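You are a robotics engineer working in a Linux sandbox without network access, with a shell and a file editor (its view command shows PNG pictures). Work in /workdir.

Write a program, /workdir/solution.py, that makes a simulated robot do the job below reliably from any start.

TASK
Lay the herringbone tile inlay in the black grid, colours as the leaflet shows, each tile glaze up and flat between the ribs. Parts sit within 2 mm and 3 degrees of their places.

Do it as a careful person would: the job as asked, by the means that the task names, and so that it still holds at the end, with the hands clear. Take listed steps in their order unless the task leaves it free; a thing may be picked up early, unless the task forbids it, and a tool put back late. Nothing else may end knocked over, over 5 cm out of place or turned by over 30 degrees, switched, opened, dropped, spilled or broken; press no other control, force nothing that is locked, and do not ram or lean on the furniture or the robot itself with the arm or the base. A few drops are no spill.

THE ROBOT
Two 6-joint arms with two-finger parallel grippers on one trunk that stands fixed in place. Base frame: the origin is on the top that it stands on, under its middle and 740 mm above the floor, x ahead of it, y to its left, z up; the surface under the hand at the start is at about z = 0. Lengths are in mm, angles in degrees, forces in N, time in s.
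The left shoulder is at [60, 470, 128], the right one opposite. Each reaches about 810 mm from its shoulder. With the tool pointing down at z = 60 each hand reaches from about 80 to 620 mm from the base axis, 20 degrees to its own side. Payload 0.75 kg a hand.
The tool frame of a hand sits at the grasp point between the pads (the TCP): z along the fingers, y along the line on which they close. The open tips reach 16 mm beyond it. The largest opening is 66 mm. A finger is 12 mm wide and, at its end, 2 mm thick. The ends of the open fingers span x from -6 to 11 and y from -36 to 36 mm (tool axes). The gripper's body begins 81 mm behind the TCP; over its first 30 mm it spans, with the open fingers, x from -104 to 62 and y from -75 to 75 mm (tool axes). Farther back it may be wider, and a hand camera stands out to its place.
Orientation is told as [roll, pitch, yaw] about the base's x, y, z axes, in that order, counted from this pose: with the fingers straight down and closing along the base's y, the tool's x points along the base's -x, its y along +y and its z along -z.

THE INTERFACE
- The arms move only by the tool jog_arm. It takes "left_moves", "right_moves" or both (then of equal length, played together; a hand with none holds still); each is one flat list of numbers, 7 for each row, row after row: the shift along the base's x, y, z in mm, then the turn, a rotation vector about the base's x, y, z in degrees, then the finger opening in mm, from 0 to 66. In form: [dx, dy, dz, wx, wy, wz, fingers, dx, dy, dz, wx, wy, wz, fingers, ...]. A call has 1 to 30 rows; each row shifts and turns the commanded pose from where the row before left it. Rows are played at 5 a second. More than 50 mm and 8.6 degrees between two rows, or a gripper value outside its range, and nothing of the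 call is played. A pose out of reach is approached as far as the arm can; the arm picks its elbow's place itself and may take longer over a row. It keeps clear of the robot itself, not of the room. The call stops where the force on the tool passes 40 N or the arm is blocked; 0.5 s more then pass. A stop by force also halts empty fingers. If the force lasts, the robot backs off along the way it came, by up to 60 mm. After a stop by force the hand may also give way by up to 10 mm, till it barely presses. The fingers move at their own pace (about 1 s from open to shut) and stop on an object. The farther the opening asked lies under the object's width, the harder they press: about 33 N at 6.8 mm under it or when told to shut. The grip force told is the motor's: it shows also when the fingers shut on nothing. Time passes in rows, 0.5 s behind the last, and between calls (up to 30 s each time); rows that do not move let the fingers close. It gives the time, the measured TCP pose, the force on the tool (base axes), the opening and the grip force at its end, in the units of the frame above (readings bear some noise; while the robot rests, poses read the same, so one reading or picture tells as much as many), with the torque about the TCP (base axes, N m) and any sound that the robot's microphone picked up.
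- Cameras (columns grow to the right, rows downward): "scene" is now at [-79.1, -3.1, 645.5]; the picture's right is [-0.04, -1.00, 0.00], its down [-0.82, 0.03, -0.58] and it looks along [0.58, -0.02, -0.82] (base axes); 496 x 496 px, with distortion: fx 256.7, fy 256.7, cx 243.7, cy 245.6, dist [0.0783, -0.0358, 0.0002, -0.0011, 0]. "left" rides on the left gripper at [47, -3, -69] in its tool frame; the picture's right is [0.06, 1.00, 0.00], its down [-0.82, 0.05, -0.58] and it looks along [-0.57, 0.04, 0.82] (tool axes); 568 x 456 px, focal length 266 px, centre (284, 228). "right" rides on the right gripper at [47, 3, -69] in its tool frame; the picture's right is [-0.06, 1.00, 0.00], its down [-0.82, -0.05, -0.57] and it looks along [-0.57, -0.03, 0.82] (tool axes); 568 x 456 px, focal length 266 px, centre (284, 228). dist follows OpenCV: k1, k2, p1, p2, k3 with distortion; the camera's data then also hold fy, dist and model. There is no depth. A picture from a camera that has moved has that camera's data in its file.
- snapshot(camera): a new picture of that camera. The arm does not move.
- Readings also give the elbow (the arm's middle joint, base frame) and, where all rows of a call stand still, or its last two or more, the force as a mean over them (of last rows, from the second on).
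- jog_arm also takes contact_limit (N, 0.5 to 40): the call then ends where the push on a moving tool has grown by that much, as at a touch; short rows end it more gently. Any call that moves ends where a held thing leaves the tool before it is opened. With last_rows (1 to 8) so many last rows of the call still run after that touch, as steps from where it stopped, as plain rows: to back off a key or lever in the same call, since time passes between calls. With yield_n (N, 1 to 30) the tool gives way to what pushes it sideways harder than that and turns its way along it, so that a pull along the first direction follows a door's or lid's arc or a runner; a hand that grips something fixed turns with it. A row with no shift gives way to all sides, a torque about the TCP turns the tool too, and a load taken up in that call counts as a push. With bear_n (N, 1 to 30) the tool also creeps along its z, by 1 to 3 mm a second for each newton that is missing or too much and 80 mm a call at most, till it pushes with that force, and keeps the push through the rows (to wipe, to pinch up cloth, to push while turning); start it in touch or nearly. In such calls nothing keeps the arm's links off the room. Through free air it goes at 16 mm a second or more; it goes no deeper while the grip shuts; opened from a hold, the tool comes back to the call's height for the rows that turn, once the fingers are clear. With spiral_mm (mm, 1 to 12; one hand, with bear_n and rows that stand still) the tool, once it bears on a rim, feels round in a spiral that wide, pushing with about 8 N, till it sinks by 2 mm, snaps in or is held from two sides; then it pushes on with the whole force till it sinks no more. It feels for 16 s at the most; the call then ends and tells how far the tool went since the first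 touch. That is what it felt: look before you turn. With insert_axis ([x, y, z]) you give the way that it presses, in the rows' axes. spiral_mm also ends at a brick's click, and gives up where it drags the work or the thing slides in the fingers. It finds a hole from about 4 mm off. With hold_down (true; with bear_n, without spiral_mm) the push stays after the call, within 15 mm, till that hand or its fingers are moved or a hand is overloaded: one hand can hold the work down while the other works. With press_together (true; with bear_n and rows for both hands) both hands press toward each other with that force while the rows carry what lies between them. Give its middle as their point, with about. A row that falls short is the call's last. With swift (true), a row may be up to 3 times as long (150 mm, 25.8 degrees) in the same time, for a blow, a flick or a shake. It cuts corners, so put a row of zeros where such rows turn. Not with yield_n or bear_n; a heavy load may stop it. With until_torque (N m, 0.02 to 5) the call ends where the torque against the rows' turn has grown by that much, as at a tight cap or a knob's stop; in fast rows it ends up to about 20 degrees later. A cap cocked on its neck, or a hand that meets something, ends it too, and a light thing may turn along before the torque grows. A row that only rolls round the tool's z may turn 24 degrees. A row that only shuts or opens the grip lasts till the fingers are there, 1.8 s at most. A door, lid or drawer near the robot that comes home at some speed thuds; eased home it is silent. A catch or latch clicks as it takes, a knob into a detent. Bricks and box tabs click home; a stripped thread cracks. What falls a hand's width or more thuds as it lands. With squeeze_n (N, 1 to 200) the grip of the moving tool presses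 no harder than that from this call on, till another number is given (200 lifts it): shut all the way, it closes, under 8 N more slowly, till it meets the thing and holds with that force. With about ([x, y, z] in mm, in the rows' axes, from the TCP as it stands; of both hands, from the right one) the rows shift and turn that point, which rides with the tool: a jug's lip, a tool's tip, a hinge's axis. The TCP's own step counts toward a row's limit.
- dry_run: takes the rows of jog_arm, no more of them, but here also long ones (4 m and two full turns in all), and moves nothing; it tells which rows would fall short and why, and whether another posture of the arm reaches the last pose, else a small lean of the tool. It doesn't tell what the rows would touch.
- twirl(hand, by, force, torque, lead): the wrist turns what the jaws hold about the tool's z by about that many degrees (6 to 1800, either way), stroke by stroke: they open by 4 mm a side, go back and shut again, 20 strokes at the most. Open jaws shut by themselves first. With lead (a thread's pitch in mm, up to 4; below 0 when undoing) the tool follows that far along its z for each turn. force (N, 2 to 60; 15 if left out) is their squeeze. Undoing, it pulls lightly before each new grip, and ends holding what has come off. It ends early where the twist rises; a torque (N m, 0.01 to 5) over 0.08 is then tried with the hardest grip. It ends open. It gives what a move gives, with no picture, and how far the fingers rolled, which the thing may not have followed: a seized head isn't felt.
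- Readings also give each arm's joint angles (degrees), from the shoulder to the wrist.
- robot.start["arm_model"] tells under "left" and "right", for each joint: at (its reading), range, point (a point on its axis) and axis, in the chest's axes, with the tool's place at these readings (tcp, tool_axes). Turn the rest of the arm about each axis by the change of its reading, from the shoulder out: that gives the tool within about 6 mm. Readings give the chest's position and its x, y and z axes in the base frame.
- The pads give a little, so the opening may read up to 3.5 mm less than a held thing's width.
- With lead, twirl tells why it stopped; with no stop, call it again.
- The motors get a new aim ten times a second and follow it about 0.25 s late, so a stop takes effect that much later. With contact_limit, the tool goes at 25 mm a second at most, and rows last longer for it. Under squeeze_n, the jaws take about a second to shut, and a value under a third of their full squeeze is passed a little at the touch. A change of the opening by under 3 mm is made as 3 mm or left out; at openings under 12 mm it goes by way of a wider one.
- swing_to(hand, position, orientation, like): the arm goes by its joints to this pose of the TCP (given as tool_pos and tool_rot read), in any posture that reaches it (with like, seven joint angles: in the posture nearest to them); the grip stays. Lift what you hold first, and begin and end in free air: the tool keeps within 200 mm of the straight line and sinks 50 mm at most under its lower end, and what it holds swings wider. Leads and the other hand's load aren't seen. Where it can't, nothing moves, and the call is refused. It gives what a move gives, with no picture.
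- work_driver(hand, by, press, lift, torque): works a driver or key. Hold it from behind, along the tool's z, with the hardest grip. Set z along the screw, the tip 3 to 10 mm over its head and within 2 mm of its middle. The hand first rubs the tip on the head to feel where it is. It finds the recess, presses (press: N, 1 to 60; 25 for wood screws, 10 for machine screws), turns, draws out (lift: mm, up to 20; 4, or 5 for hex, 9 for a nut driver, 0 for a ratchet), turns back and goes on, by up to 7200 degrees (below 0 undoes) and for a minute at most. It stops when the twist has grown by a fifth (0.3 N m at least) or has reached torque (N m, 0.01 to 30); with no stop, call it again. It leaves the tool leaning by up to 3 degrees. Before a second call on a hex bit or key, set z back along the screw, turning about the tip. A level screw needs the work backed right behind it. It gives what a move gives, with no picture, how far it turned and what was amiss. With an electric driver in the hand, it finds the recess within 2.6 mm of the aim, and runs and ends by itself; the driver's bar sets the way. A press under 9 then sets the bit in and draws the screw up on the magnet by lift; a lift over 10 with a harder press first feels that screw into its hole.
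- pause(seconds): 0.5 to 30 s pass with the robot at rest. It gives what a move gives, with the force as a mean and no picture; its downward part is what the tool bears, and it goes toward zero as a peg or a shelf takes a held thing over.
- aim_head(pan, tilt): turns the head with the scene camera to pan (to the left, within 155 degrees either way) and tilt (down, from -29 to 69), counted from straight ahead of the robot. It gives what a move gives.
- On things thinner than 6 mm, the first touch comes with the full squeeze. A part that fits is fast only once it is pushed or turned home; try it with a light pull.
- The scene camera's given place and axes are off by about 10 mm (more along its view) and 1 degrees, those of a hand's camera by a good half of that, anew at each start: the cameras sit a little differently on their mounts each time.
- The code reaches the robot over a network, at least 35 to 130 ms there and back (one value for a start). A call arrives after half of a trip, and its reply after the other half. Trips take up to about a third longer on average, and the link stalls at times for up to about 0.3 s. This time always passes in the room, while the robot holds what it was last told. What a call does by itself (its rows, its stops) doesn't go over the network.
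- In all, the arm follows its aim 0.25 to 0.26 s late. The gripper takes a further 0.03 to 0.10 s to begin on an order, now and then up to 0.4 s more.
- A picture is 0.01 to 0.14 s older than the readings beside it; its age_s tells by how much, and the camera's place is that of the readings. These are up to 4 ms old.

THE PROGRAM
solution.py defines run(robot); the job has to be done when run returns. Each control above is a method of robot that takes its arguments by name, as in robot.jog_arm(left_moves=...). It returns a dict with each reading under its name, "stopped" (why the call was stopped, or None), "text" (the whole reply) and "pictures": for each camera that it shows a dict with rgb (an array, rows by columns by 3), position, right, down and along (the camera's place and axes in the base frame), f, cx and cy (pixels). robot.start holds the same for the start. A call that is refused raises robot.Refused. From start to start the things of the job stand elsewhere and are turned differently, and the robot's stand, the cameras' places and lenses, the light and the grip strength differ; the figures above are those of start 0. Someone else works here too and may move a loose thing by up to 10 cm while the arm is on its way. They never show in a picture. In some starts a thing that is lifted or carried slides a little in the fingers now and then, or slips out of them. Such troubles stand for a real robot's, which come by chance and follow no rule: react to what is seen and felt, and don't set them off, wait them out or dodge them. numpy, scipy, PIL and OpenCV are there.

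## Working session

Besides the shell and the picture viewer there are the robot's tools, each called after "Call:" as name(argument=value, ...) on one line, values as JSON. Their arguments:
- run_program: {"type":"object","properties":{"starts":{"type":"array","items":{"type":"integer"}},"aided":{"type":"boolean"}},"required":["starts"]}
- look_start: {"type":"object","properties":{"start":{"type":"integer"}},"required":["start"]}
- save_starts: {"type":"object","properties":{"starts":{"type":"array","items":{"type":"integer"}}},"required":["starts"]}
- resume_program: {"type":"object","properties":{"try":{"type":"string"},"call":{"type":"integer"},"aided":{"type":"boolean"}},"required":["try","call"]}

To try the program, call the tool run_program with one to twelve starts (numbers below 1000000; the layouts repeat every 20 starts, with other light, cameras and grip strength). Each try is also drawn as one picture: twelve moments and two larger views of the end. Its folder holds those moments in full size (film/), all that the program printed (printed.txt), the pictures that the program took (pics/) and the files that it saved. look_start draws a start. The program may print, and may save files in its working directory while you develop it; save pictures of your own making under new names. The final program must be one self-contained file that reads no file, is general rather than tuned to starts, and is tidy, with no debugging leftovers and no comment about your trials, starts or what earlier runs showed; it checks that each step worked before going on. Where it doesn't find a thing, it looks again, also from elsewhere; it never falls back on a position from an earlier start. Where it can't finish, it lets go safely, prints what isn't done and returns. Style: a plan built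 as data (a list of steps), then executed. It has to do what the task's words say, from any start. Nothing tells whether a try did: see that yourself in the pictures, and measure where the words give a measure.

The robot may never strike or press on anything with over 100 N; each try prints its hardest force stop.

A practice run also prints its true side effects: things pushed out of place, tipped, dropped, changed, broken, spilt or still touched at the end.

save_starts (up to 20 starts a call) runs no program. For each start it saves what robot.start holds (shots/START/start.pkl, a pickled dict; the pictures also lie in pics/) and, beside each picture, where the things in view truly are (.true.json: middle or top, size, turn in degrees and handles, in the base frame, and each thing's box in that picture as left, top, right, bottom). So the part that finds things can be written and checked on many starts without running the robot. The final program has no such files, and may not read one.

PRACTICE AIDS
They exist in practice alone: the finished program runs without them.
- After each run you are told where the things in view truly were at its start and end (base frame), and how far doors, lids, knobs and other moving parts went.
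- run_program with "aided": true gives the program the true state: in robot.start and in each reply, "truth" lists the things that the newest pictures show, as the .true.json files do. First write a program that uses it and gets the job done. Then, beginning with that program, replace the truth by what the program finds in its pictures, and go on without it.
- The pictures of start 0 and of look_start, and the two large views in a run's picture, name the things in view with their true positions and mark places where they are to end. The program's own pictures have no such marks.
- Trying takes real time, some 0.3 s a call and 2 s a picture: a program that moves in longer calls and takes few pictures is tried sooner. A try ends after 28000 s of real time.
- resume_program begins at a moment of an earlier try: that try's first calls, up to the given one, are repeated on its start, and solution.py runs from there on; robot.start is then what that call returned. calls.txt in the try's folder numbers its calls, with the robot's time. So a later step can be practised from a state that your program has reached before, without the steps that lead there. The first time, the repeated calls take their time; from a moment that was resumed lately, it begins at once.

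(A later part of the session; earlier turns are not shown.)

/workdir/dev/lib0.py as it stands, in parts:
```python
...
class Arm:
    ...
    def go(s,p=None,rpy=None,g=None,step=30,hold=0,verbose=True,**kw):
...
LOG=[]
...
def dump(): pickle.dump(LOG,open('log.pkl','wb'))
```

View /workdir/dev/a.png

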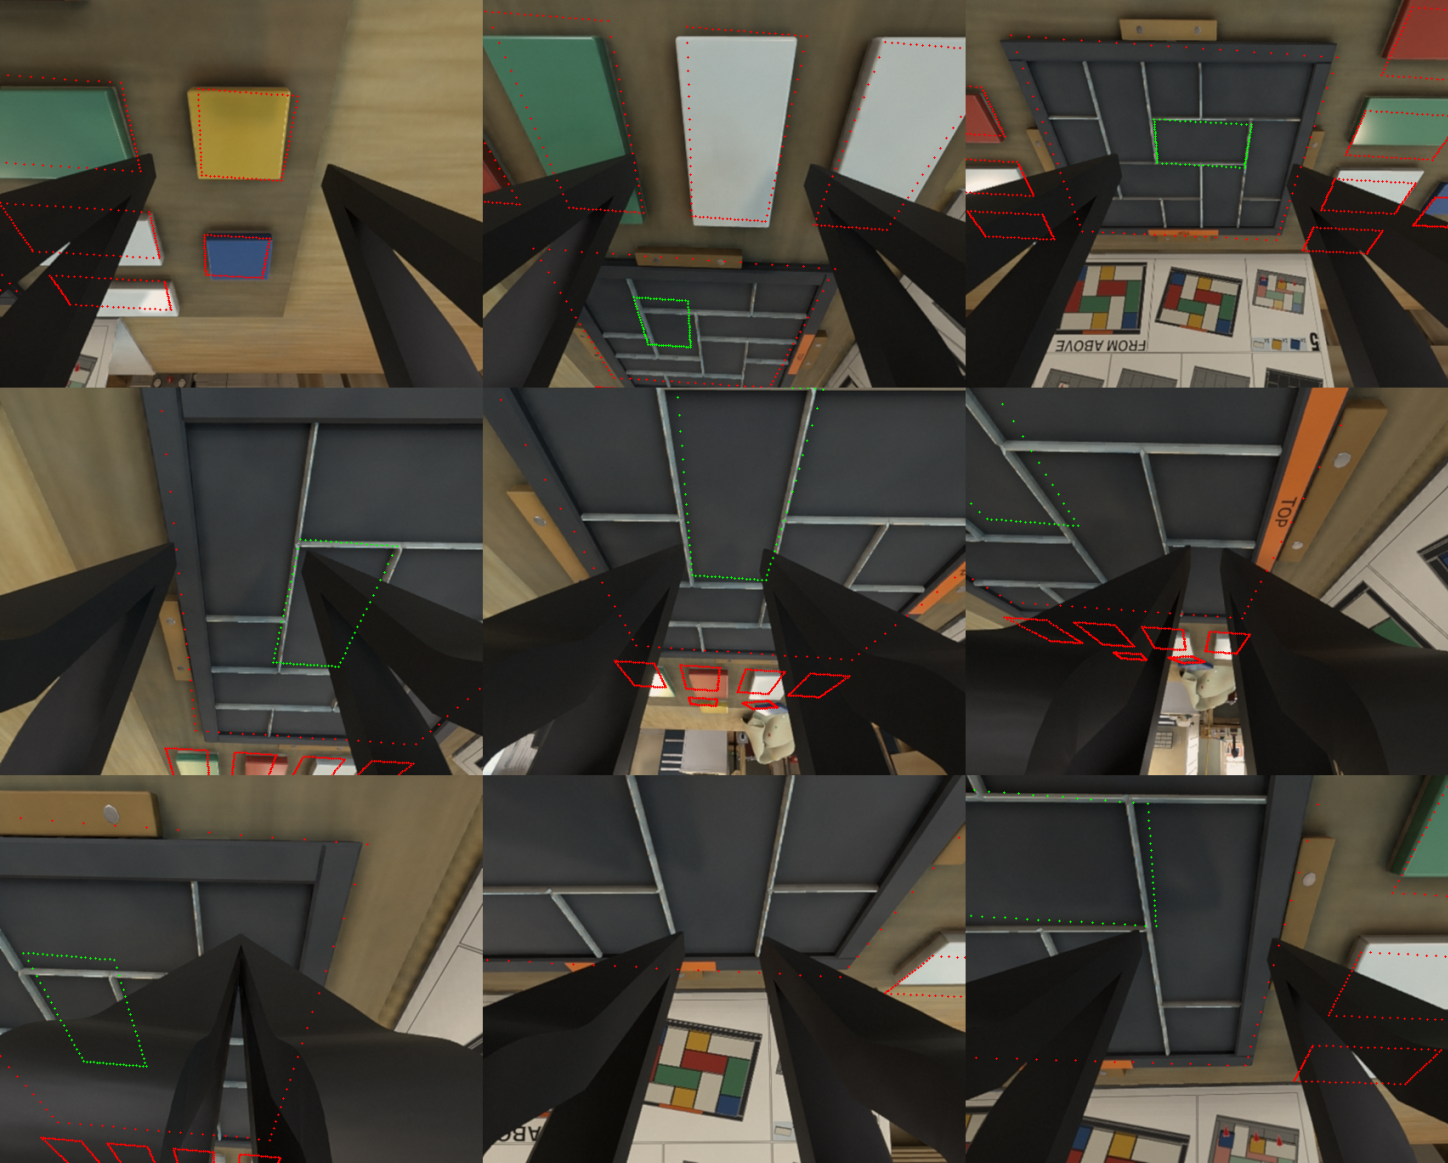

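```bash
cd /workdir && cat dev/kin.py dev/lib0.py > solution.py; cat >> solution.py <<'E'
def run(robot):
    A={'left':Arm(robot,'left'),'right':Arm(robot,'right')}
    st=dict(robot.start); st['tag']='start'; LOG.append(st)
    for h,s in (('left',1),('right',-1)):
        a=A[h]
        a.go([150,170*s,200],[0,0,-90*s],verbose=False)
        a.go([100,170*s,80],[0,20,-90*s],verbose=False)
        for g in (66,58,50,40,30,20,0):
            r=a.go(g=g,hold=6,verbose=True); r.pop('truth',0)
            r['pictures']=robot.snapshot(camera=h)['pictures']; r['hand']=h; LOG.append(r)
        a.go([150,170*s,200],[0,0,-90*s],66,verbose=False)
        a.go([250,450*s,250],[0,0,0],verbose=False)
    dump()
E
```

```text
(no output)
```

Call:
run_program(starts=[0,7], aided=true)

```text
start 0: the program ran to its end; ended at 49 s after 36 calls; force stops 0; side effects: none; picture: runs/006_start0/film.png
truly, at the start (base frame, mm): square inlay tile middle [435.0, 322.0, 18.0], turned -90.0 degrees; long inlay tile middle [416.0, 210.0, 18.0], turned -90.0 degrees; square inlay tile middle [344.0, -376.0, 18.0], turned -5.0 degrees; long inlay tile middle [497.0, -270.0, 18.0], turned -90.0 degrees; long inlay tile middle [254.0, -270.0, 18.0], turned -90.0 degrees; long inlay tile middle [335.0, 210.0, 18.0], turned -90.0 degrees; long inlay tile middle [335.0, -270.0, 18.0], turned -90.0 degrees; long inlay tile middle [254.0, 210.0, 18.0], turned -90.0 degrees; long inlay tile middle [497.0, 210.0, 18.0], turned -90.0 degrees; long inlay tile middle [416.0, -270.0, 18.0], turned -90.0 degrees; square inlay tile middle [335.0, 322.0, 18.0], turned -90.0 degrees; square inlay tile middle [435.0, -401.0, 18.0], turned 119.0 degrees; setting grid middle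 [385.0, -30.0, 17.0], turned -90.0 degrees; tile work board middle [375.0, -30.0, 10.0], turned -90.0 degrees; inlay leaflet middle [655.0, -30.0, 133.0], turned -90.0 degrees; drop cloth middle [478.0, -590.0, 25.0], its own corners [[558.0, -687.0, 7.0], [511.0, -593.0, 1.0], [560.0, -512.0, 40.0], [396.0, -586.0, 3.0]], 16% lying open
truly, at the end (base frame, mm): square inlay tile middle [435.0, 322.0, 18.0], turned -90.0 degrees; long inlay tile middle [416.0, 210.0, 18.0], turned -90.0 degrees; square inlay tile middle [344.0, -376.0, 18.0], turned -5.0 degrees; long inlay tile middle [497.0, -270.0, 18.0], turned -90.0 degrees; long inlay tile middle [254.0, -270.0, 18.0], turned -90.0 degrees; long inlay tile middle [335.0, 210.0, 18.0], turned -90.0 degrees; long inlay tile middle [335.0, -270.0, 18.0], turned -90.0 degrees; long inlay tile middle [254.0, 210.0, 18.0], turned -90.0 degrees; long inlay tile middle [497.0, 210.0, 18.0], turned -90.0 degrees; long inlay tile middle [416.0, -270.0, 18.0], turned -90.0 degrees; square inlay tile middle [335.0, 322.0, 18.0], turned -90.0 degrees; square inlay tile middle [435.0, -401.0, 18.0], turned 119.0 degrees; drop cloth middle [478.0, -590.0, 25.0], its own corners [[558.0, -687.0, 7.0], [511.0, -593.0, 1.0], [560.0, -512.0, 40.0], [396.0, -586.0, 3.0]], 16% lying open
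t6.5 left cmd [100. 170.  80.] [  0.  20. -90.] pos [100.2, 170.4, 89.1] [-1.1, 19.6, -89.8] F [0.4, 0.5, 1.2] gap 65.9 0.0 None
t8.8 left cmd [100. 170.  80.] [  0.  20. -90.] pos [100.1, 170.7, 88.8] [-1.1, 19.6, -89.8] F [-1.0, -0.5, 1.1] gap 57.9 0.1 None
t11.0 left cmd [100. 170.  80.] [  0.  20. -90.] pos [100.1, 170.9, 88.8] [-1.1, 19.7, -89.8] F [0.0, 0.2, 0.4] gap 49.9 0.0 None
t13.2 left cmd [100. 170.  80.] [  0.  20. -90.] pos [100.1, 170.9, 88.6] [-1.1, 19.7, -89.8] F [-0.2, 0.8, 1.1] gap 40.0 0.0 None
t15.5 left cmd [100. 170.  80.] [  0.  20. -90.] pos [100.1, 171.0, 88.4] [-1.1, 19.7, -89.8] F [-0.7, 0.8, 1.5] gap 30.1 0.1 None
t17.7 left cmd [100. 170.  80.] [  0.  20. -90.] pos [100.1, 170.9, 88.3] [-1.2, 19.8, -89.8] F [-0.1, 2.2, -0.6] gap 19.8 0.1 None
t20.1 left cmd [100. 170.  80.] [  0.  20. -90.] pos [99.8, 171.0, 88.0] [-1.2, 19.8, -89.8] F [1.0, 0.4, -0.6] gap 0.0 25.6 None
t31.4 right cmd [ 100. -170.   80.] [ 0. 20. 90.] pos [101.6, -170.5, 85.7] [0.7, 19.5, 89.9] F [0.6, -0.4, 1.6] gap 65.9 0.2 None
t33.4 right cmd [ 100. -170.   80.] [ 0. 20. 90.] pos [101.6, -170.9, 84.6] [0.8, 19.7, 89.9] F [0.3, -1.0, 0.3] gap 57.9 0.1 None
t35.7 right cmd [ 100. -170.   80.] [ 0. 20. 90.] pos [101.5, -171.2, 84.3] [0.8, 19.8, 89.9] F [0.5, 0.8, 1.0] gap 49.9 0.1 None
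t37.9 right cmd [ 100. -170.   80.] [ 0. 20. 90.] pos [101.4, -171.4, 84.1] [0.8, 19.8, 89.9] F [-0.2, 0.6, 1.4] gap 40.0 0.1 None
t40.1 right cmd [ 100. -170.   80.] [ 0. 20. 90.] pos [101.2, -171.4, 83.6] [0.8, 19.9, 89.9] F [0.8, -0.4, 1.8] gap 30.1 0.1 None
t42.4 right cmd [ 100. -170.   80.] [ 0. 20. 90.] pos [101.1, -171.4, 83.6] [0.8, 19.9, 89.9] F [0.0, -1.2, 0.2] gap 19.8 0.0 None
t44.6 right cmd [ 100. -170.   80.] [ 0. 20. 90.] pos [101.0, -171.4, 83.5] [0.8, 19.9, 89.9] F [-0.1, -2.0, -0.2] gap 0.0 25.3 None

start 7: the program ran to its end; ended at 52 s after 36 calls; force stops 0; side effects: none; picture: runs/006_start7/film.png
truly, at the start (base frame, mm): square inlay tile middle [435.0, 322.0, 18.0], turned -90.0 degrees; long inlay tile middle [416.0, 210.0, 18.0], turned -90.0 degrees; square inlay tile middle [350.0, -393.0, 18.0], turned 158.0 degrees; long inlay tile middle [500.0, -283.0, 18.0], turned -104.0 degrees; long inlay tile middle [254.0, -270.0, 18.0], turned -90.0 degrees; long inlay tile middle [335.0, 210.0, 18.0], turned -90.0 degrees; long inlay tile middle [335.0, -270.0, 18.0], turned -90.0 degrees; long inlay tile middle [254.0, 210.0, 18.0], turned -90.0 degrees; long inlay tile middle [497.0, 210.0, 18.0], turned -90.0 degrees; long inlay tile middle [416.0, -270.0, 18.0], turned -90.0 degrees; square inlay tile middle [335.0, 322.0, 18.0], turned -90.0 degrees; square inlay tile middle [435.0, -382.0, 18.0], turned -90.0 degrees; setting grid middle [385.0, -30.0, 17.0], turned -90.0 degrees; tile work board middle [375.0, -30.0, 10.0], turned -90.0 degrees; drop cloth middle [479.0, -589.0, 25.0], its own corners [[558.0, -686.0, 7.0], [511.0, -592.0, 1.0], [560.0, -512.0, 40.0], [396.0, -586.0, 3.0]], 16%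 lying open; inlay leaflet middle [659.0, -5.0, 133.0], turned -90.0 degrees
truly, at the end (base frame, mm): square inlay tile middle [435.0, 322.0, 18.0], turned -90.0 degrees; long inlay tile middle [416.0, 210.0, 18.0], turned -90.0 degrees; square inlay tile middle [350.0, -393.0, 18.0], turned 158.0 degrees; long inlay tile middle [500.0, -283.0, 18.0], turned -104.0 degrees; long inlay tile middle [254.0, -270.0, 18.0], turned -90.0 degrees; long inlay tile middle [335.0, 210.0, 18.0], turned -90.0 degrees; long inlay tile middle [335.0, -270.0, 18.0], turned -90.0 degrees; long inlay tile middle [254.0, 210.0, 18.0], turned -90.0 degrees; long inlay tile middle [497.0, 210.0, 18.0], turned -90.0 degrees; long inlay tile middle [416.0, -270.0, 18.0], turned -90.0 degrees; square inlay tile middle [335.0, 322.0, 18.0], turned -90.0 degrees; square inlay tile middle [435.0, -382.0, 18.0], turned -90.0 degrees; drop cloth middle [479.0, -589.0, 25.0], its own corners [[558.0, -686.0, 7.0], [511.0, -592.0, 1.0], [560.0, -512.0, 40.0], [396.0, -586.0, 3.0]], 16% lying open
t6.7 left cmd [100. 170.  80.] [  0.  20. -90.] pos [100.2, 168.9, 89.6] [-1.3, 19.7, -89.9] F [0.0, 0.1, 1.0] gap 66.1 0.2 None
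t9.1 left cmd [100. 170.  80.] [  0.  20. -90.] pos [100.2, 169.3, 89.1] [-1.3, 19.7, -89.9] F [0.6, -1.4, 1.4] gap 58.0 0.0 None
t11.6 left cmd [100. 170.  80.] [  0.  20. -90.] pos [100.1, 169.3, 88.1] [-1.3, 19.7, -89.9] F [-0.7, -0.5, 2.1] gap 49.9 0.1 None
t14.0 left cmd [100. 170.  80.] [  0.  20. -90.] pos [100.0, 169.5, 87.8] [-1.3, 19.7, -90.0] F [0.5, -0.2, 0.8] gap 40.0 0.1 None
t16.4 left cmd [100. 170.  80.] [  0.  20. -90.] pos [100.0, 169.6, 87.6] [-1.3, 19.7, -90.0] F [0.6, 0.9, 1.2] gap 29.9 0.2 None
t18.8 left cmd [100. 170.  80.] [  0.  20. -90.] pos [99.8, 169.6, 87.8] [-1.3, 19.8, -90.0] F [-0.2, 1.0, 1.0] gap 20.0 0.0 None
t21.1 left cmd [100. 170.  80.] [  0.  20. -90.] pos [99.8, 169.6, 87.7] [-1.3, 19.8, -90.0] F [-2.0, 1.5, 0.1] gap 0.0 25.5 None
t32.6 right cmd [ 100. -170.   80.] [ 0. 20. 90.] pos [104.7, -173.4, 85.1] [0.5, 19.5, 89.9] F [0.1, 0.4, 1.3] gap 66.1 0.1 None
t35.0 right cmd [ 100. -170.   80.] [ 0. 20. 90.] pos [104.6, -173.5, 84.7] [0.5, 19.5, 89.9] F [-0.8, 0.7, 0.5] gap 58.0 0.1 None
t37.5 right cmd [ 100. -170.   80.] [ 0. 20. 90.] pos [104.4, -173.4, 84.5] [0.5, 19.5, 90.0] F [0.5, -1.2, -0.3] gap 49.9 0.0 None
t39.9 right cmd [ 100. -170.   80.] [ 0. 20. 90.] pos [104.4, -173.4, 84.4] [0.5, 19.5, 90.0] F [-0.2, -0.3, 1.1] gap 40.0 0.1 None
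t42.2 right cmd [ 100. -170.   80.] [ 0. 20. 90.] pos [104.3, -173.5, 84.2] [0.5, 19.6, 90.0] F [0.2, -0.6, 0.1] gap 29.9 0.2 None
t44.6 right cmd [ 100. -170.   80.] [ 0. 20. 90.] pos [104.2, -173.5, 84.0] [0.5, 19.6, 90.0] F [0.1, -1.4, 0.9] gap 20.0 0.0 None
t47.2 right cmd [ 100. -170.   80.] [ 0. 20. 90.] pos [104.2, -173.6, 83.9] [0.5, 19.6, 90.0] F [-0.5, -0.5, 1.4] gap 0.0 25.9 None
```

```bash
cd /workdir && python3 -c "
import pickle,cv2,numpy as np
L=pickle.load(open('runs/006_start0/log.pkl','rb'))
ims=[L[i]['pictures']['left']['rgb'][...,::-1] for i in (1,3,7)]
g=lambda im:(255*(im/255.)**.6).astype('uint8')
top=np.hstack(ims); z=[cv2.resize(g(im[150:240,x:x+94]),(568,544),interpolation=cv2.INTER_CUBIC) for im,x in zip([ims[0],ims[0],ims[2]],(120,380,250))]
cv2.imwrite('dev/a.png',cv2.resize(np.vstack([top,np.hstack(z)]),None,fx=.8,fy=.8))"
```

```text
(no output)
```

View /workdir/dev/a.png

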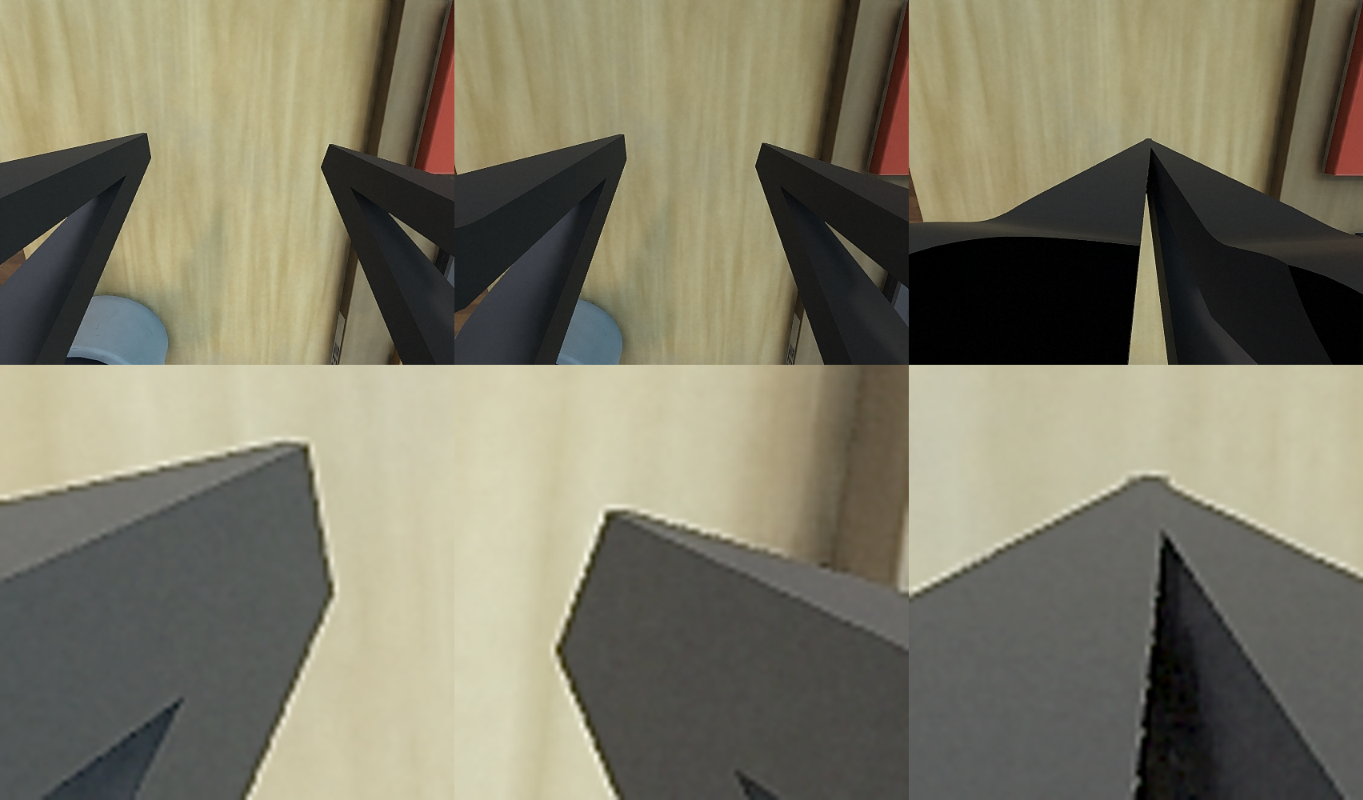

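```bash
cd /workdir && mkdir -p src && cat > src/10_geom.py <<'E'


# ---------------------------------------------------------------- geometry

def turn(vector):
    """Rotation matrix of a rotation vector in radians."""
    return cv2.Rodrigues(np.asarray(vector, float))[0]


def turn_of(matrix):
    """Rotation vector, in radians, of a rotation matrix or a pose."""
    return Rotation.from_matrix(matrix[:3, :3]).as_rotvec()


def pose(place=(0, 0, 0), axes=np.eye(3)):
    result = np.eye(4)
    result[:3, :3], result[:3, 3] = axes, place
    return result


def flat_pose(x, y, z, yaw):
    return pose((x, y, z), turn((0, 0, yaw)))


def inverse(frame):
    return pose(-frame[:3, :3].T @ frame[:3, 3], frame[:3, :3].T)


def apply(frame, points):
    return np.asarray(points) @ frame[:3, :3].T + frame[:3, 3]


def raised(frame, height):
    return pose((0, 0, height)) @ frame


def yaw_of(frame):
    return np.arctan2(frame[1, 0], frame[0, 0])


def tilt_of(frame):
    return np.arccos(np.clip(frame[2, 2], -1, 1))


def wrap(angle, period=2 * np.pi):
    return (angle + period / 2) % period - period / 2


def spread(shift, angle, pivot=(0, 0, 0)):
    """Small motions (columns: shift, turn) that span the uncertainty of a pose."""
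    sizes = np.r_[np.broadcast_to(shift, 3), np.broadcast_to(angle, 3) * DEG]
    motions = np.eye(6)
    motions[:3, 3:] = np.cross(pivot, np.eye(3)).T
    return motions * sizes
E
cat > src/20_edges.py <<'E'


# ---------------------------------------------------------------- fitting edge models to pictures

class Edges(NamedTuple):
    """Points on straight edges; the named material lies to the side that `inward` points to."""
    point: np.ndarray
    along: np.ndarray
    inward: np.ndarray
    material: np.ndarray

    def only(self, keep):
        return Edges(*(part[keep] for part in self))


def joined(parts):
    return Edges(*map(np.concatenate, zip(*parts)))


def line_edges(start, end, inward, material, step=4.0):
    way = np.subtract(end, start)
    count = max(2, round(norm(way) / step))
    points = start + np.outer((np.arange(count) + 0.5) / count, way)
    return Edges(points, np.tile(way / norm(way), (count, 1)),
                 np.tile(inward, (count, 1)).astype(float), np.full(count, material, "U8"))


def bar_edges(start, end, section, eye, material):
    """The two outlines of a level bar with a convex (sideways, height) section, seen from eye."""
    along = np.subtract(end, start) / norm(np.subtract(end, start))
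    corners = np.asarray(section) @ [np.cross(UP, along), UP]
    rays = start + corners - eye
    ahead = rays.mean(0)
    across = np.cross(along, ahead) / norm(np.cross(along, ahead))
    bearing = np.arctan2(rays @ across, rays @ np.cross(across, along))
    return [line_edges(start + corners[i], end + corners[i], sign * across, material)
            for i, sign in ((bearing.argmin(), 1), (bearing.argmax(), -1))]


def moved_edges(frame, edges):
    axes = frame[:3, :3].T
    return Edges(apply(frame, edges.point), edges.along @ axes, edges.inward @ axes, edges.material)


def hidden(points, eye, frame, half):
    """Which points a box with this pose and these half sizes hides from eye."""
    origin = apply(inverse(frame), eye)
    rays = apply(inverse(frame), points) - origin + 1e-9
    one, other = (-half - origin) / rays, (half - origin) / rays
    enter, leave = np.minimum(one, other).max(1), np.maximum(one, other).min(1)
    return (enter < leave) & (enter < 1) & (leave > 0)


def likeness(rgb, material):
    """A measure that steps up by about one where a picture passes on to this material."""
    log = np.log(rgb + 8.0)
    red, green, blue = log[..., 0], log[..., 1], log[..., 2]
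    if material in HUES:
        hue, depth = HUES[material]
        chroma = (red - (green + blue) / 2 + 0.866j * (green - blue)) * np.exp(-1j * hue * DEG)
        return np.maximum(chroma.real - 0.8 * abs(chroma.imag), -0.2) / depth
    if material == "white":
        return log.min(-1) / 0.4
    if material == "rim":
        return (blue - 1.5 * red) / 0.3
    return log.mean(-1) / {"rib": 0.45, "wall": 0.4, "finger": -0.5}[material]


class Fit(NamedTuple):
    pose: np.ndarray    # of the model in the camera's frame
    share: float        # of the visible edge points that were found
    count: int          # edge points found
    error: np.ndarray   # covariance of shift and turn in the model's frame


class View:
    """A picture without distortion, to which edge models are fitted."""

    def __init__(self, rgb, focal, centre):
        self.rgb = cv2.GaussianBlur(rgb.astype(np.float32), (0, 0), 0.7)
        self.focal, self.centre = focal, np.array(centre, float)
        self.free = np.zeros(rgb.shape[:2], np.uint8)
        self.free[4:-4, 4:-4] = 1

    def project(self, points):
        return points[..., :2] / np.maximum(points[..., 2:], 1.0) * self.focal + self.centre

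    def rays(self, pixels):
        flat = (np.asarray(pixels, float) - self.centre) / self.focal
        return np.concatenate([flat, np.ones_like(flat[..., :1])], -1)

    def colours(self, pixels):
        return cv2.remap(self.rgb, pixels.astype(np.float32), None, cv2.INTER_LINEAR,
                         borderMode=cv2.BORDER_REPLICATE)

    def shows(self, points):
        column, row = np.clip(self.project(points), 0, np.array(self.free.shape[::-1]) - 1).astype(int).T
        return (points[:, 2] > 20) & (self.free[row, column] > 0)

    def search(self, frame, edges, reach):
        """Edge strength and place across each model point, and how the point follows a motion."""
        seen = moved_edges(frame, edges)
        pixels = self.project(seen.point)
        along = self.project(seen.point + 0.1 * seen.along) - pixels
        along /= norm(along, axis=1, keepdims=True) + 1e-12
        across = along[:, ::-1] * [1, -1]
        across *= np.sign(np.sum(across * (self.project(seen.point + 0.1 * seen.inward) - pixels), 1))[:, None]
        steps = np.arange(-reach - 1.5, reach + 2)
        line = pixels[:, None] + steps[:, None] * across[:, None]
        rgb = np.mean([self.colours(line + k * along[:, None]) for k in (-3, -1.5, 0, 1.5, 3)], 0)
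        like = np.zeros(rgb.shape[:2])
        for material in np.unique(edges.material):
            like[edges.material == material] = likeness(rgb[edges.material == material], material)
        slope = norm(np.diff(rgb, axis=1), axis=2) + 1e-6
        before, here, after = slope[:, :-2], slope[:, 1:-1], slope[:, 2:]
        strength = np.tanh(np.maximum(like[:, 3:] - like[:, :-3] - 0.1, 0))
        strength *= (here >= before) * (here > after) * here / ndimage.maximum_filter1d(here, 5)
        place = np.arange(-reach, reach + 1) + np.clip((after - before) / (4 * here - 2 * before - 2 * after + 1e-6), -1, 1)
        gain = np.c_[across * self.focal, -np.sum(across * (pixels - self.centre), 1)] / seen.point[:, 2:]
        gain = gain @ frame[:3, :3]
        return strength, place, np.c_[gain, np.cross(edges.point, gain)]

    def fit(self, model, guess, motions, reach):
        """Pose of model(eye) -> Edges, looked for within `reach` pixels and about `motions` of guess."""
        def frame_at(amounts):
            motion = motions @ amounts
            return guess @ pose(motion[:3], turn(motion[3:]))

        amounts, unit = np.zeros(motions.shape[1]), np.eye(motions.shape[1])
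        for width in (reach, max(reach // 2, 8), 4, 3):
            frame = frame_at(amounts)
            edges = model(inverse(frame)[:3, 3])
            edges = edges.only(self.shows(apply(frame, edges.point)))
            if len(edges.point) < 8:
                return Fit(guess, 0.0, 0, motions @ motions.T)
            strength, place, gain = self.search(frame, edges, width)
            gain = gain @ motions
            if width > 4:
                amounts = amounts + anneal(strength, gain, amounts)
                continue
            step, rows = np.zeros_like(amounts), np.arange(len(gain))
            for scale in (2.0, 1.5, 1.0, 0.8, 0.8):
                miss = place - (gain @ step)[:, None]
                weights = strength / (1 + (miss / scale) ** 2) ** 2
                best = weights.argmax(1)
                weighted = gain.T * weights[rows, best]
                error = np.linalg.inv(weighted @ gain + unit)
                step = error @ (weighted @ place[rows, best] - amounts)
            amounts = amounts + step
            found = (abs(miss[rows, best]) < 1.5) & (strength[rows, best] > 0.2)
            self.last = (frame, edges, place[rows, best], found, strength[rows, best], miss[rows, best])  #DEV
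        DEV_fit(self)  #DEV
        return Fit(frame_at(amounts), found.mean(), found.sum(), motions @ error @ motions.T)


def anneal(strength, gain, amounts):
    """The motion that lays most model points on edges, by a random search from coarse to fine."""
    random = np.random.default_rng(0)
    count, reach = len(gain), strength.shape[1] // 2
    rows = np.arange(count) * (2 * reach + 3)
    best = np.zeros((1, len(amounts)))
    widths = np.geomspace(reach / 4, 1.2, 7)
    for stride, width in zip(np.r_[reach, widths[1:]], widths):
        bell = -0.5 * (np.arange(-reach, reach + 1) / width) ** 2
        table = np.exp(ndimage.grey_dilation(np.log(strength + 1e-4), structure=bell[None], mode="nearest"))
        table = np.pad(table, ((0, 0), (1, 1))).ravel()
        shape = np.linalg.inv(3 * gain.T @ gain / (count * stride ** 2) + np.eye(len(amounts)))
        tries = best[random.integers(len(best), size=1200)]
        tries = np.r_[best, tries + random.standard_normal(tries.shape) @ np.linalg.cholesky(shape).T]
        columns = np.clip(tries @ gain.T + reach + 1.5, 0, 2 * reach + 2).astype(int)
        score = table[rows + columns].mean(1) - 0.004 * np.sum((amounts + tries) ** 2, 1)
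        best = tries[np.argsort(-score)[:40]]
    return best[0]
E
cat > src/00_head.py <<'E'
"""Lay a herringbone tile inlay into its setting grid, in the colours that the leaflet shows."""

from dataclasses import dataclass
from itertools import product
from typing import NamedTuple

import cv2
import numpy as np
from numpy.linalg import norm
from scipy import ndimage
from scipy.spatial.transform import Rotation

DEG = np.pi / 180
UP = np.array([0.0, 0.0, 1.0])
HUES = {"red": (3, 0.5), "yellow": (50, 0.4), "green": (160, 0.4), "blue": (215, 0.5)}
E
cat > dev/core.py <<'E'
import glob
def DEV_fit(v): pass
for f in ('00_head','10_geom','20_edges'): exec(open(f'/workdir/src/{f}.py').read())
import pickle
np.set_printoptions(precision=2,suppress=True,linewidth=200)
def campose(p):
    u,_,vt=np.linalg.svd(np.array([p['right'],p['down'],p['along']]).T); return pose(p['position'],u@vt)
def toolpose(r,h): return pose(r[h+'_tool_pos'],Rotation.from_euler('xyz',r[h+'_tool_rot'],degrees=True).as_matrix()@np.diag([-1.,1,-1]))
def mkview(p): return View(p['rgb'],p['f'],(p['cx']-.5,p['cy']-.5))
def measured(v):
    frame,edges,place,found,st,miss=v.last
    seen=moved_edges(frame,edges); px=v.project(seen.point); al=v.project(seen.point+.1*seen.along)-px; al/=norm(al,axis=1,keepdims=True)
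    ac=al[:,::-1]*[1,-1]; ac*=np.sign(np.sum(ac*(v.project(seen.point+.1*seen.inward)-px),1))[:,None]
    return px+ac*place[:,None],ac,found,edges,px
def draw(v,im=None):
    if im is None: im=np.clip(v.rgb[...,::-1],0,255).astype('uint8').copy()
    m,ac,found,e,px=measured(v)
    for a,f in zip(px,found): cv2.circle(im,tuple(np.round(a*8).astype(int).tolist()),8,(0,255,0) if f else (255,0,255),-1,cv2.LINE_AA,3)
    return im
def mont(ims,cols,out,sc=1):
    ims=list(ims)
    while len(ims)%cols: ims.append(ims[0]*0)
    m=np.vstack([np.hstack(ims[k:k+cols]) for k in range(0,len(ims),cols)]); cv2.imwrite(out,cv2.resize(m,None,fx=sc,fy=sc,interpolation=cv2.INTER_AREA))
E
cat > dev/fing.py <<'E'
import sys; sys.path.insert(0,'dev')
from core import *
from scipy.optimize import least_squares
# params: tip corners (xa,ya),(xb,yb) z=16 ; inner edge end (x,y) at z=-24 ; outer start (x,y) z=15, end (x,y) z=-14
P=np.array([6,0,-6,0,-11,3,6.5,1.3,20,12.])
def model(P,gap):
    E=[]
    for s in (1,-1):
        m=lambda x,y,z:np.array([x,s*(y+gap/2),z])
        a=m(P[0],P[1],16);b=m(P[2],P[3],16)
        E+=[line_edges(a+(b-a)*.1,b+(a-b)*.1,[0,s,0],'finger',norm(a-b)*.8/8)]
        c=m(P[4],P[5],-24);E+=[line_edges(b+(c-b)*.04,c,[0,s,0],'finger',norm(c-b)*.96/16)]
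        a=m(P[6],P[7],15);c=m(P[8],P[9],-14);E+=[line_edges(a,c,[-1,0,0],'finger',norm(c-a)/16)]
    return joined(E)
data=[];mounts=[];noms=[]
def add(r,h,k,guess,reach):
    v=mkview(r['pictures'][h]);g=r[h+'_finger_gap']
    f=v.fit(lambda e:model(P,g),guess,spread(4,.6,(47,0,-69)),reach)
    m,ac,found,e,px=measured(v); full=model(P,g).point
    idx=np.array([norm(full-p,axis=1).argmin() for p in e.point])
    if f.share>.4: data.append((k,g,idx[found],m[found],v))
    return f
for it in range(4):
    data=[];mounts=[];noms=[];sh=[]
    for run in ('006_start0','006_start7'):
        L=pickle.load(open(f'runs/{run}/log.pkl','rb'))
        for h in ('left','right'):
            nom=inverse(toolpose(L[0],h))@campose(L[0]['pictures'][h])
            fs=[add(r,h,len(noms),inverse(nom),40) for r in L[1:] if r['hand']==h and r[h+'_finger_gap']>10]
            noms.append(nom);mounts.append(inverse(fs[0].pose));sh+=[f.share for f in fs]
    if it>0:
      for i in range(20):
        r=pickle.load(open(f'shots/{i}/start.pkl','rb'))
        for h in ('left','right'):
            nom=inverse(toolpose(r,h))@campose(r['pictures'][h]); f=add(r,h,len(noms),inverse(nom),40);noms.append(nom);mounts.append(inverse(f.pose));sh.append(f.share)
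    print(np.array(sh))
    d0=np.array([np.r_[m[:3,3]-n[:3,3],turn_of(m@inverse(n))/DEG] for m,n in zip(mounts,noms)])
    def res(x):
        P=x[:10];d=x[10:].reshape(-1,6);out=[];cache={}
        for k,g,idx,m,v in data:
            T=inverse(pose(noms[k][:3,3]+d[k,:3],turn(d[k,3:]*DEG)@noms[k][:3,:3]))
            if g not in cache: cache[g]=model(P,g)
            e=moved_edges(T,cache[g].only(idx));px=v.project(e.point);al=v.project(e.point+.1*e.along)-px;al/=norm(al,axis=1,keepdims=True)
            out.append((m-px)[:,0]*al[:,1]-(m-px)[:,1]*al[:,0])
        return np.concatenate(out+[(d/[3,3,3,.4,.4,.4]).ravel()*.3])
    s=least_squares(res,np.r_[P,d0.ravel()],loss='soft_l1',f_scale=.5,max_nfev=8);P=s.x[:10];d=s.x[10:].reshape(-1,6)
    print(P,np.median(abs(s.fun)));print(d[:4],d.mean(0),d.std(0),abs(d).max(0))
E
time python3 dev/fing.py | tail -22
```

```text
 [ 8.25 -2.71 -2.72 -0.06 -0.02  0.28]] [ 1.48 -2.94  1.04  0.17 -0.32  0.1 ] [5.69 2.1  5.82 0.35 0.19 0.16] [ 8.25  5.84 10.37  0.71  0.53  0.28]
[0.42 0.44 0.47 0.59 0.62 0.68 0.51 0.56 0.62 0.7  0.7  0.7  0.57 0.6  0.61 0.68 0.69 0.7  0.53 0.59 0.66 0.7  0.7  0.7  0.47 0.46 0.51 0.51 0.53 0.56 0.51 0.51 0.49 0.65 0.5  0.46 0.47 0.5  0.57
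 0.51 0.49 0.56 0.61 0.56 0.55 0.5  0.56 0.46 0.55 0.53 0.41 0.47 0.44 0.5  0.53 0.55 0.68 0.47 0.55 0.5  0.68 0.59 0.53 0.55]
[  6.01  -0.11  -2.34   0.13 -15.67   3.94   7.19   3.35  18.65  10.65] 0.1663918524875685
[[-6.75 -3.89 11.24 -0.23 -0.52 -0.13]
 [ 4.42  0.54  2.06 -0.05 -0.79  0.51]
 [ 1.8  -5.14 -4.92  0.82 -0.16  0.44]
 [ 9.63 -2.25 -1.86  0.08 -0.46  0.54]] [ 0.38 -0.88 -0.73  0.05 -0.12  0.01] [4.11 3.04 6.02 0.28 0.19 0.29] [ 9.63  7.08 15.24  0.82  0.79  0.56]
[0.68 0.69 0.69 0.7  0.7  0.7  0.72 0.72 0.72 0.72 0.75 0.76 0.7  0.72 0.71 0.74 0.74 0.76 0.72 0.74 0.74 0.75 0.76 0.8  0.69 0.72 0.75 0.76 0.75 0.72 0.71 0.69 0.7  0.76 0.74 0.7  0.7  0.7  0.68
 0.74 0.69 0.76 0.78 0.72 0.74 0.72 0.76 0.7  0.71 0.7  0.7  0.69 0.72 0.71 0.71 0.69 0.75 0.7  0.71 0.78 0.78 0.7  0.75 0.72]
[  6.02  -0.09  -1.72  -0.03 -16.28   4.13   7.41   4.06  18.69   7.27] 0.11159925320152143
[[-6.9  -3.96 11.3  -0.27 -0.33 -0.17]
 [ 4.05  0.7   1.95  0.02 -0.34  0.59]
 [ 1.79 -5.15 -4.73  0.82 -0.05  0.46]
 [ 9.32 -2.   -2.03  0.14 -0.12  0.69]] [ 0.28 -0.8  -0.72  0.09 -0.    0.01] [4.04 3.11 6.12 0.32 0.32 0.41] [ 9.61  7.44 15.63  0.82  0.84  1.33]
[0.7  0.7  0.72 0.75 0.76 0.88 0.78 0.8  0.85 0.94 0.96 1.   0.76 0.8  0.84 0.91 0.91 0.9  0.85 0.93 1.   1.   1.   1.   0.72 0.79 0.8  0.74 0.8  0.75 0.79 0.7  0.78 0.75 0.76 0.74 0.72 0.72 0.69
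 0.85 0.71 0.74 0.79 0.79 0.75 0.78 0.81 0.72 0.72 0.78 0.75 0.76 0.78 0.74 0.75 0.75 0.78 0.74 0.78 0.81 0.7  0.74 0.78 0.71]
[-40.8    0.02  -1.77  -0.02 -16.36   4.11   7.79   3.44  16.07  11.49] 0.10830705771972504
[[-6.98 -4.04 11.23 -0.3  -0.37 -0.22]
 [ 3.85  0.8   1.77  0.04 -0.2   0.67]
 [ 1.46 -5.01 -5.05  0.88  0.19  0.51]
 [ 9.28 -1.71 -2.07  0.21 -0.13  0.87]] [ 0.22 -0.78 -0.7   0.08 -0.02  0.04] [4.02 3.14 5.96 0.36 0.33 0.49] [ 9.51  7.38 14.08  0.88  0.72  1.97]
real	0m38.070s
user	0m46.906s
sys	0m0.599s
```

```bash
cd /workdir && cat > dev/fing2.py <<'E'
import sys; sys.path.insert(0,'dev')
from core import *
L=pickle.load(open(f'runs/006_start0/log.pkl','rb'));h='left'
nom=inverse(toolpose(L[0],h))@campose(L[0]['pictures'][h]); d=np.array([-6.9,-3.96,11.3,-0.27,-0.33,-0.17])
M=pose(nom[:3,3]+d[:3],turn(d[3:]*DEG)@nom[:3,:3])
pl=[]
for r in L[1:8]:
    v=mkview(r['pictures'][h]);g=r[h+'_finger_gap'];lum=v.rgb.mean(2)
    tip=v.project(apply(inverse(M),np.array([[8,-g/2,16.]])))[0]
    cols=np.arange(int(tip[0])-150,int(tip[0])-10,10); rows=[100+np.argmin(np.diff(lum[100:300,c]))+.5 for c in cols]
    k=np.polyfit(cols,rows,1); print(g,np.array(rows)-np.polyval(k,cols))
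    R=v.rays([[c,np.polyval(k,c)] for c in cols[[0,-1]]])@M[:3,:3].T; n=np.cross(*R);n/=norm(n); pl.append(np.r_[n,n@(M[:3,3]+[0,g/2,0])])
    if g>60:
        for px in ([183.7-.5,166.1-.5],[120+333/4.83-.5,150+(592-365)/4.83-.5]):
            ry=M[:3,:3]@v.rays(px); print(M[:3,3]+ry*(16-M[2,3])/ry[2])
pl=np.array(pl)
for z in (16,15,0,-14,-20):
    s=np.linalg.lstsq(pl[:,:2],pl[:,3]-pl[:,2]*z,rcond=None); print(z,s[0],pl[:,:2]@s[0]+pl[:,2]*z-pl[:,3])
E
python3 dev/fing2.py
```

```text
65.9 [ 0.03  0.19  0.35 -0.49 -0.33 -0.17 -0.01  0.15  0.31  0.47 -0.37 -0.21 -0.05  0.11]
[  8.52 -32.96  16.  ]
[ -1.39 -32.89  16.  ]
57.9 [-0.2   0.11  0.41 -0.28  0.02  0.33 -0.37 -0.06  0.24 -0.45 -0.15  0.16  0.47 -0.23]
49.9 [-0.31  0.21 -0.27  0.25 -0.23  0.29 -0.19  0.33 -0.15  0.37 -0.11  0.42 -0.06 -0.54]
40.0 [ 0.37  0.19  0.02 -0.16 -0.34 -0.52  0.3   0.13 -0.05 -0.23 -0.41  0.41  0.24  0.06]
30.1 [ 0.03  0.2   0.37 -0.46 -0.29 -0.11  0.06  0.23  0.4  -0.43 -0.26 -0.09  0.09  0.26]
19.8 [-0.46  0.18 -0.17  0.47  0.11 -0.25  0.39  0.04 -0.32  0.32 -0.04 -0.4   0.24 -0.11]
0.0 [ 0.26  0.42 -0.43 -0.27 -0.11  0.05  0.21  0.36 -0.48 -0.32 -0.16 -0.    0.16  0.31]
16 [9.1 0.3] [-0.04 -0.07 -0.05 -0.    0.04  0.24 -0.13]
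15 [ 9.29 -0.16] [-0.04 -0.06 -0.05 -0.    0.04  0.24 -0.13]
0 [12.27 -6.98] [-0.08 -0.05 -0.04  0.01  0.06  0.23 -0.13]
-14 [ 15.05 -13.35] [-0.11 -0.04 -0.03  0.01  0.08  0.22 -0.14]
-20 [ 16.25 -16.08] [-0.13 -0.03 -0.03  0.02  0.09  0.22 -0.14]
```

```bash
cd /workdir && sed -i 's/^P=np.array.*/P=np.array([8.6,0,-1.7,0,-16.3,4.1,9.3,.16,15.05,13.35])/; s/a=m(P\[0\],P\[1\],16)/a=m(8.6,P[1],16)/; s/range(4):/range(3):/' dev/fing.py && python3 dev/fing.py | tail -7
```

```text
[0.93 0.93 0.96 0.99 0.97 1.   0.99 0.99 1.   1.   1.   1.   0.95 0.97 0.97 1.   1.   1.   0.99 0.99 1.   1.   1.   1.   1.   0.99 0.97 1.   0.99 1.   0.99 0.94 1.   0.96 0.99 1.   0.97 0.99 0.91
 0.99 0.97 0.96 0.99 0.99 0.99 1.   1.   0.99 0.95 1.   0.97 0.97 0.95 0.99 0.99 0.95 0.99 0.94 1.   0.99 0.97 1.   1.   0.99]
[3745.26    0.03   -1.73   -0.03  -16.24    4.03    8.3     2.28   14.17   14.92] 0.0753509497835031
[[-7.27 -4.02 10.9  -0.26 -0.11 -0.26]
 [ 3.58  0.82  1.48  0.04 -0.01  0.69]
 [ 0.97 -4.93 -5.52  0.92  0.53  0.52]
 [ 8.98 -1.8  -2.37  0.19  0.06  0.83]] [ 0.17 -0.88 -0.76  0.07  0.01 -0.02] [3.97 3.12 6.   0.38 0.33 0.45] [ 9.22  7.33 14.98  0.92  0.73  1.15]
```

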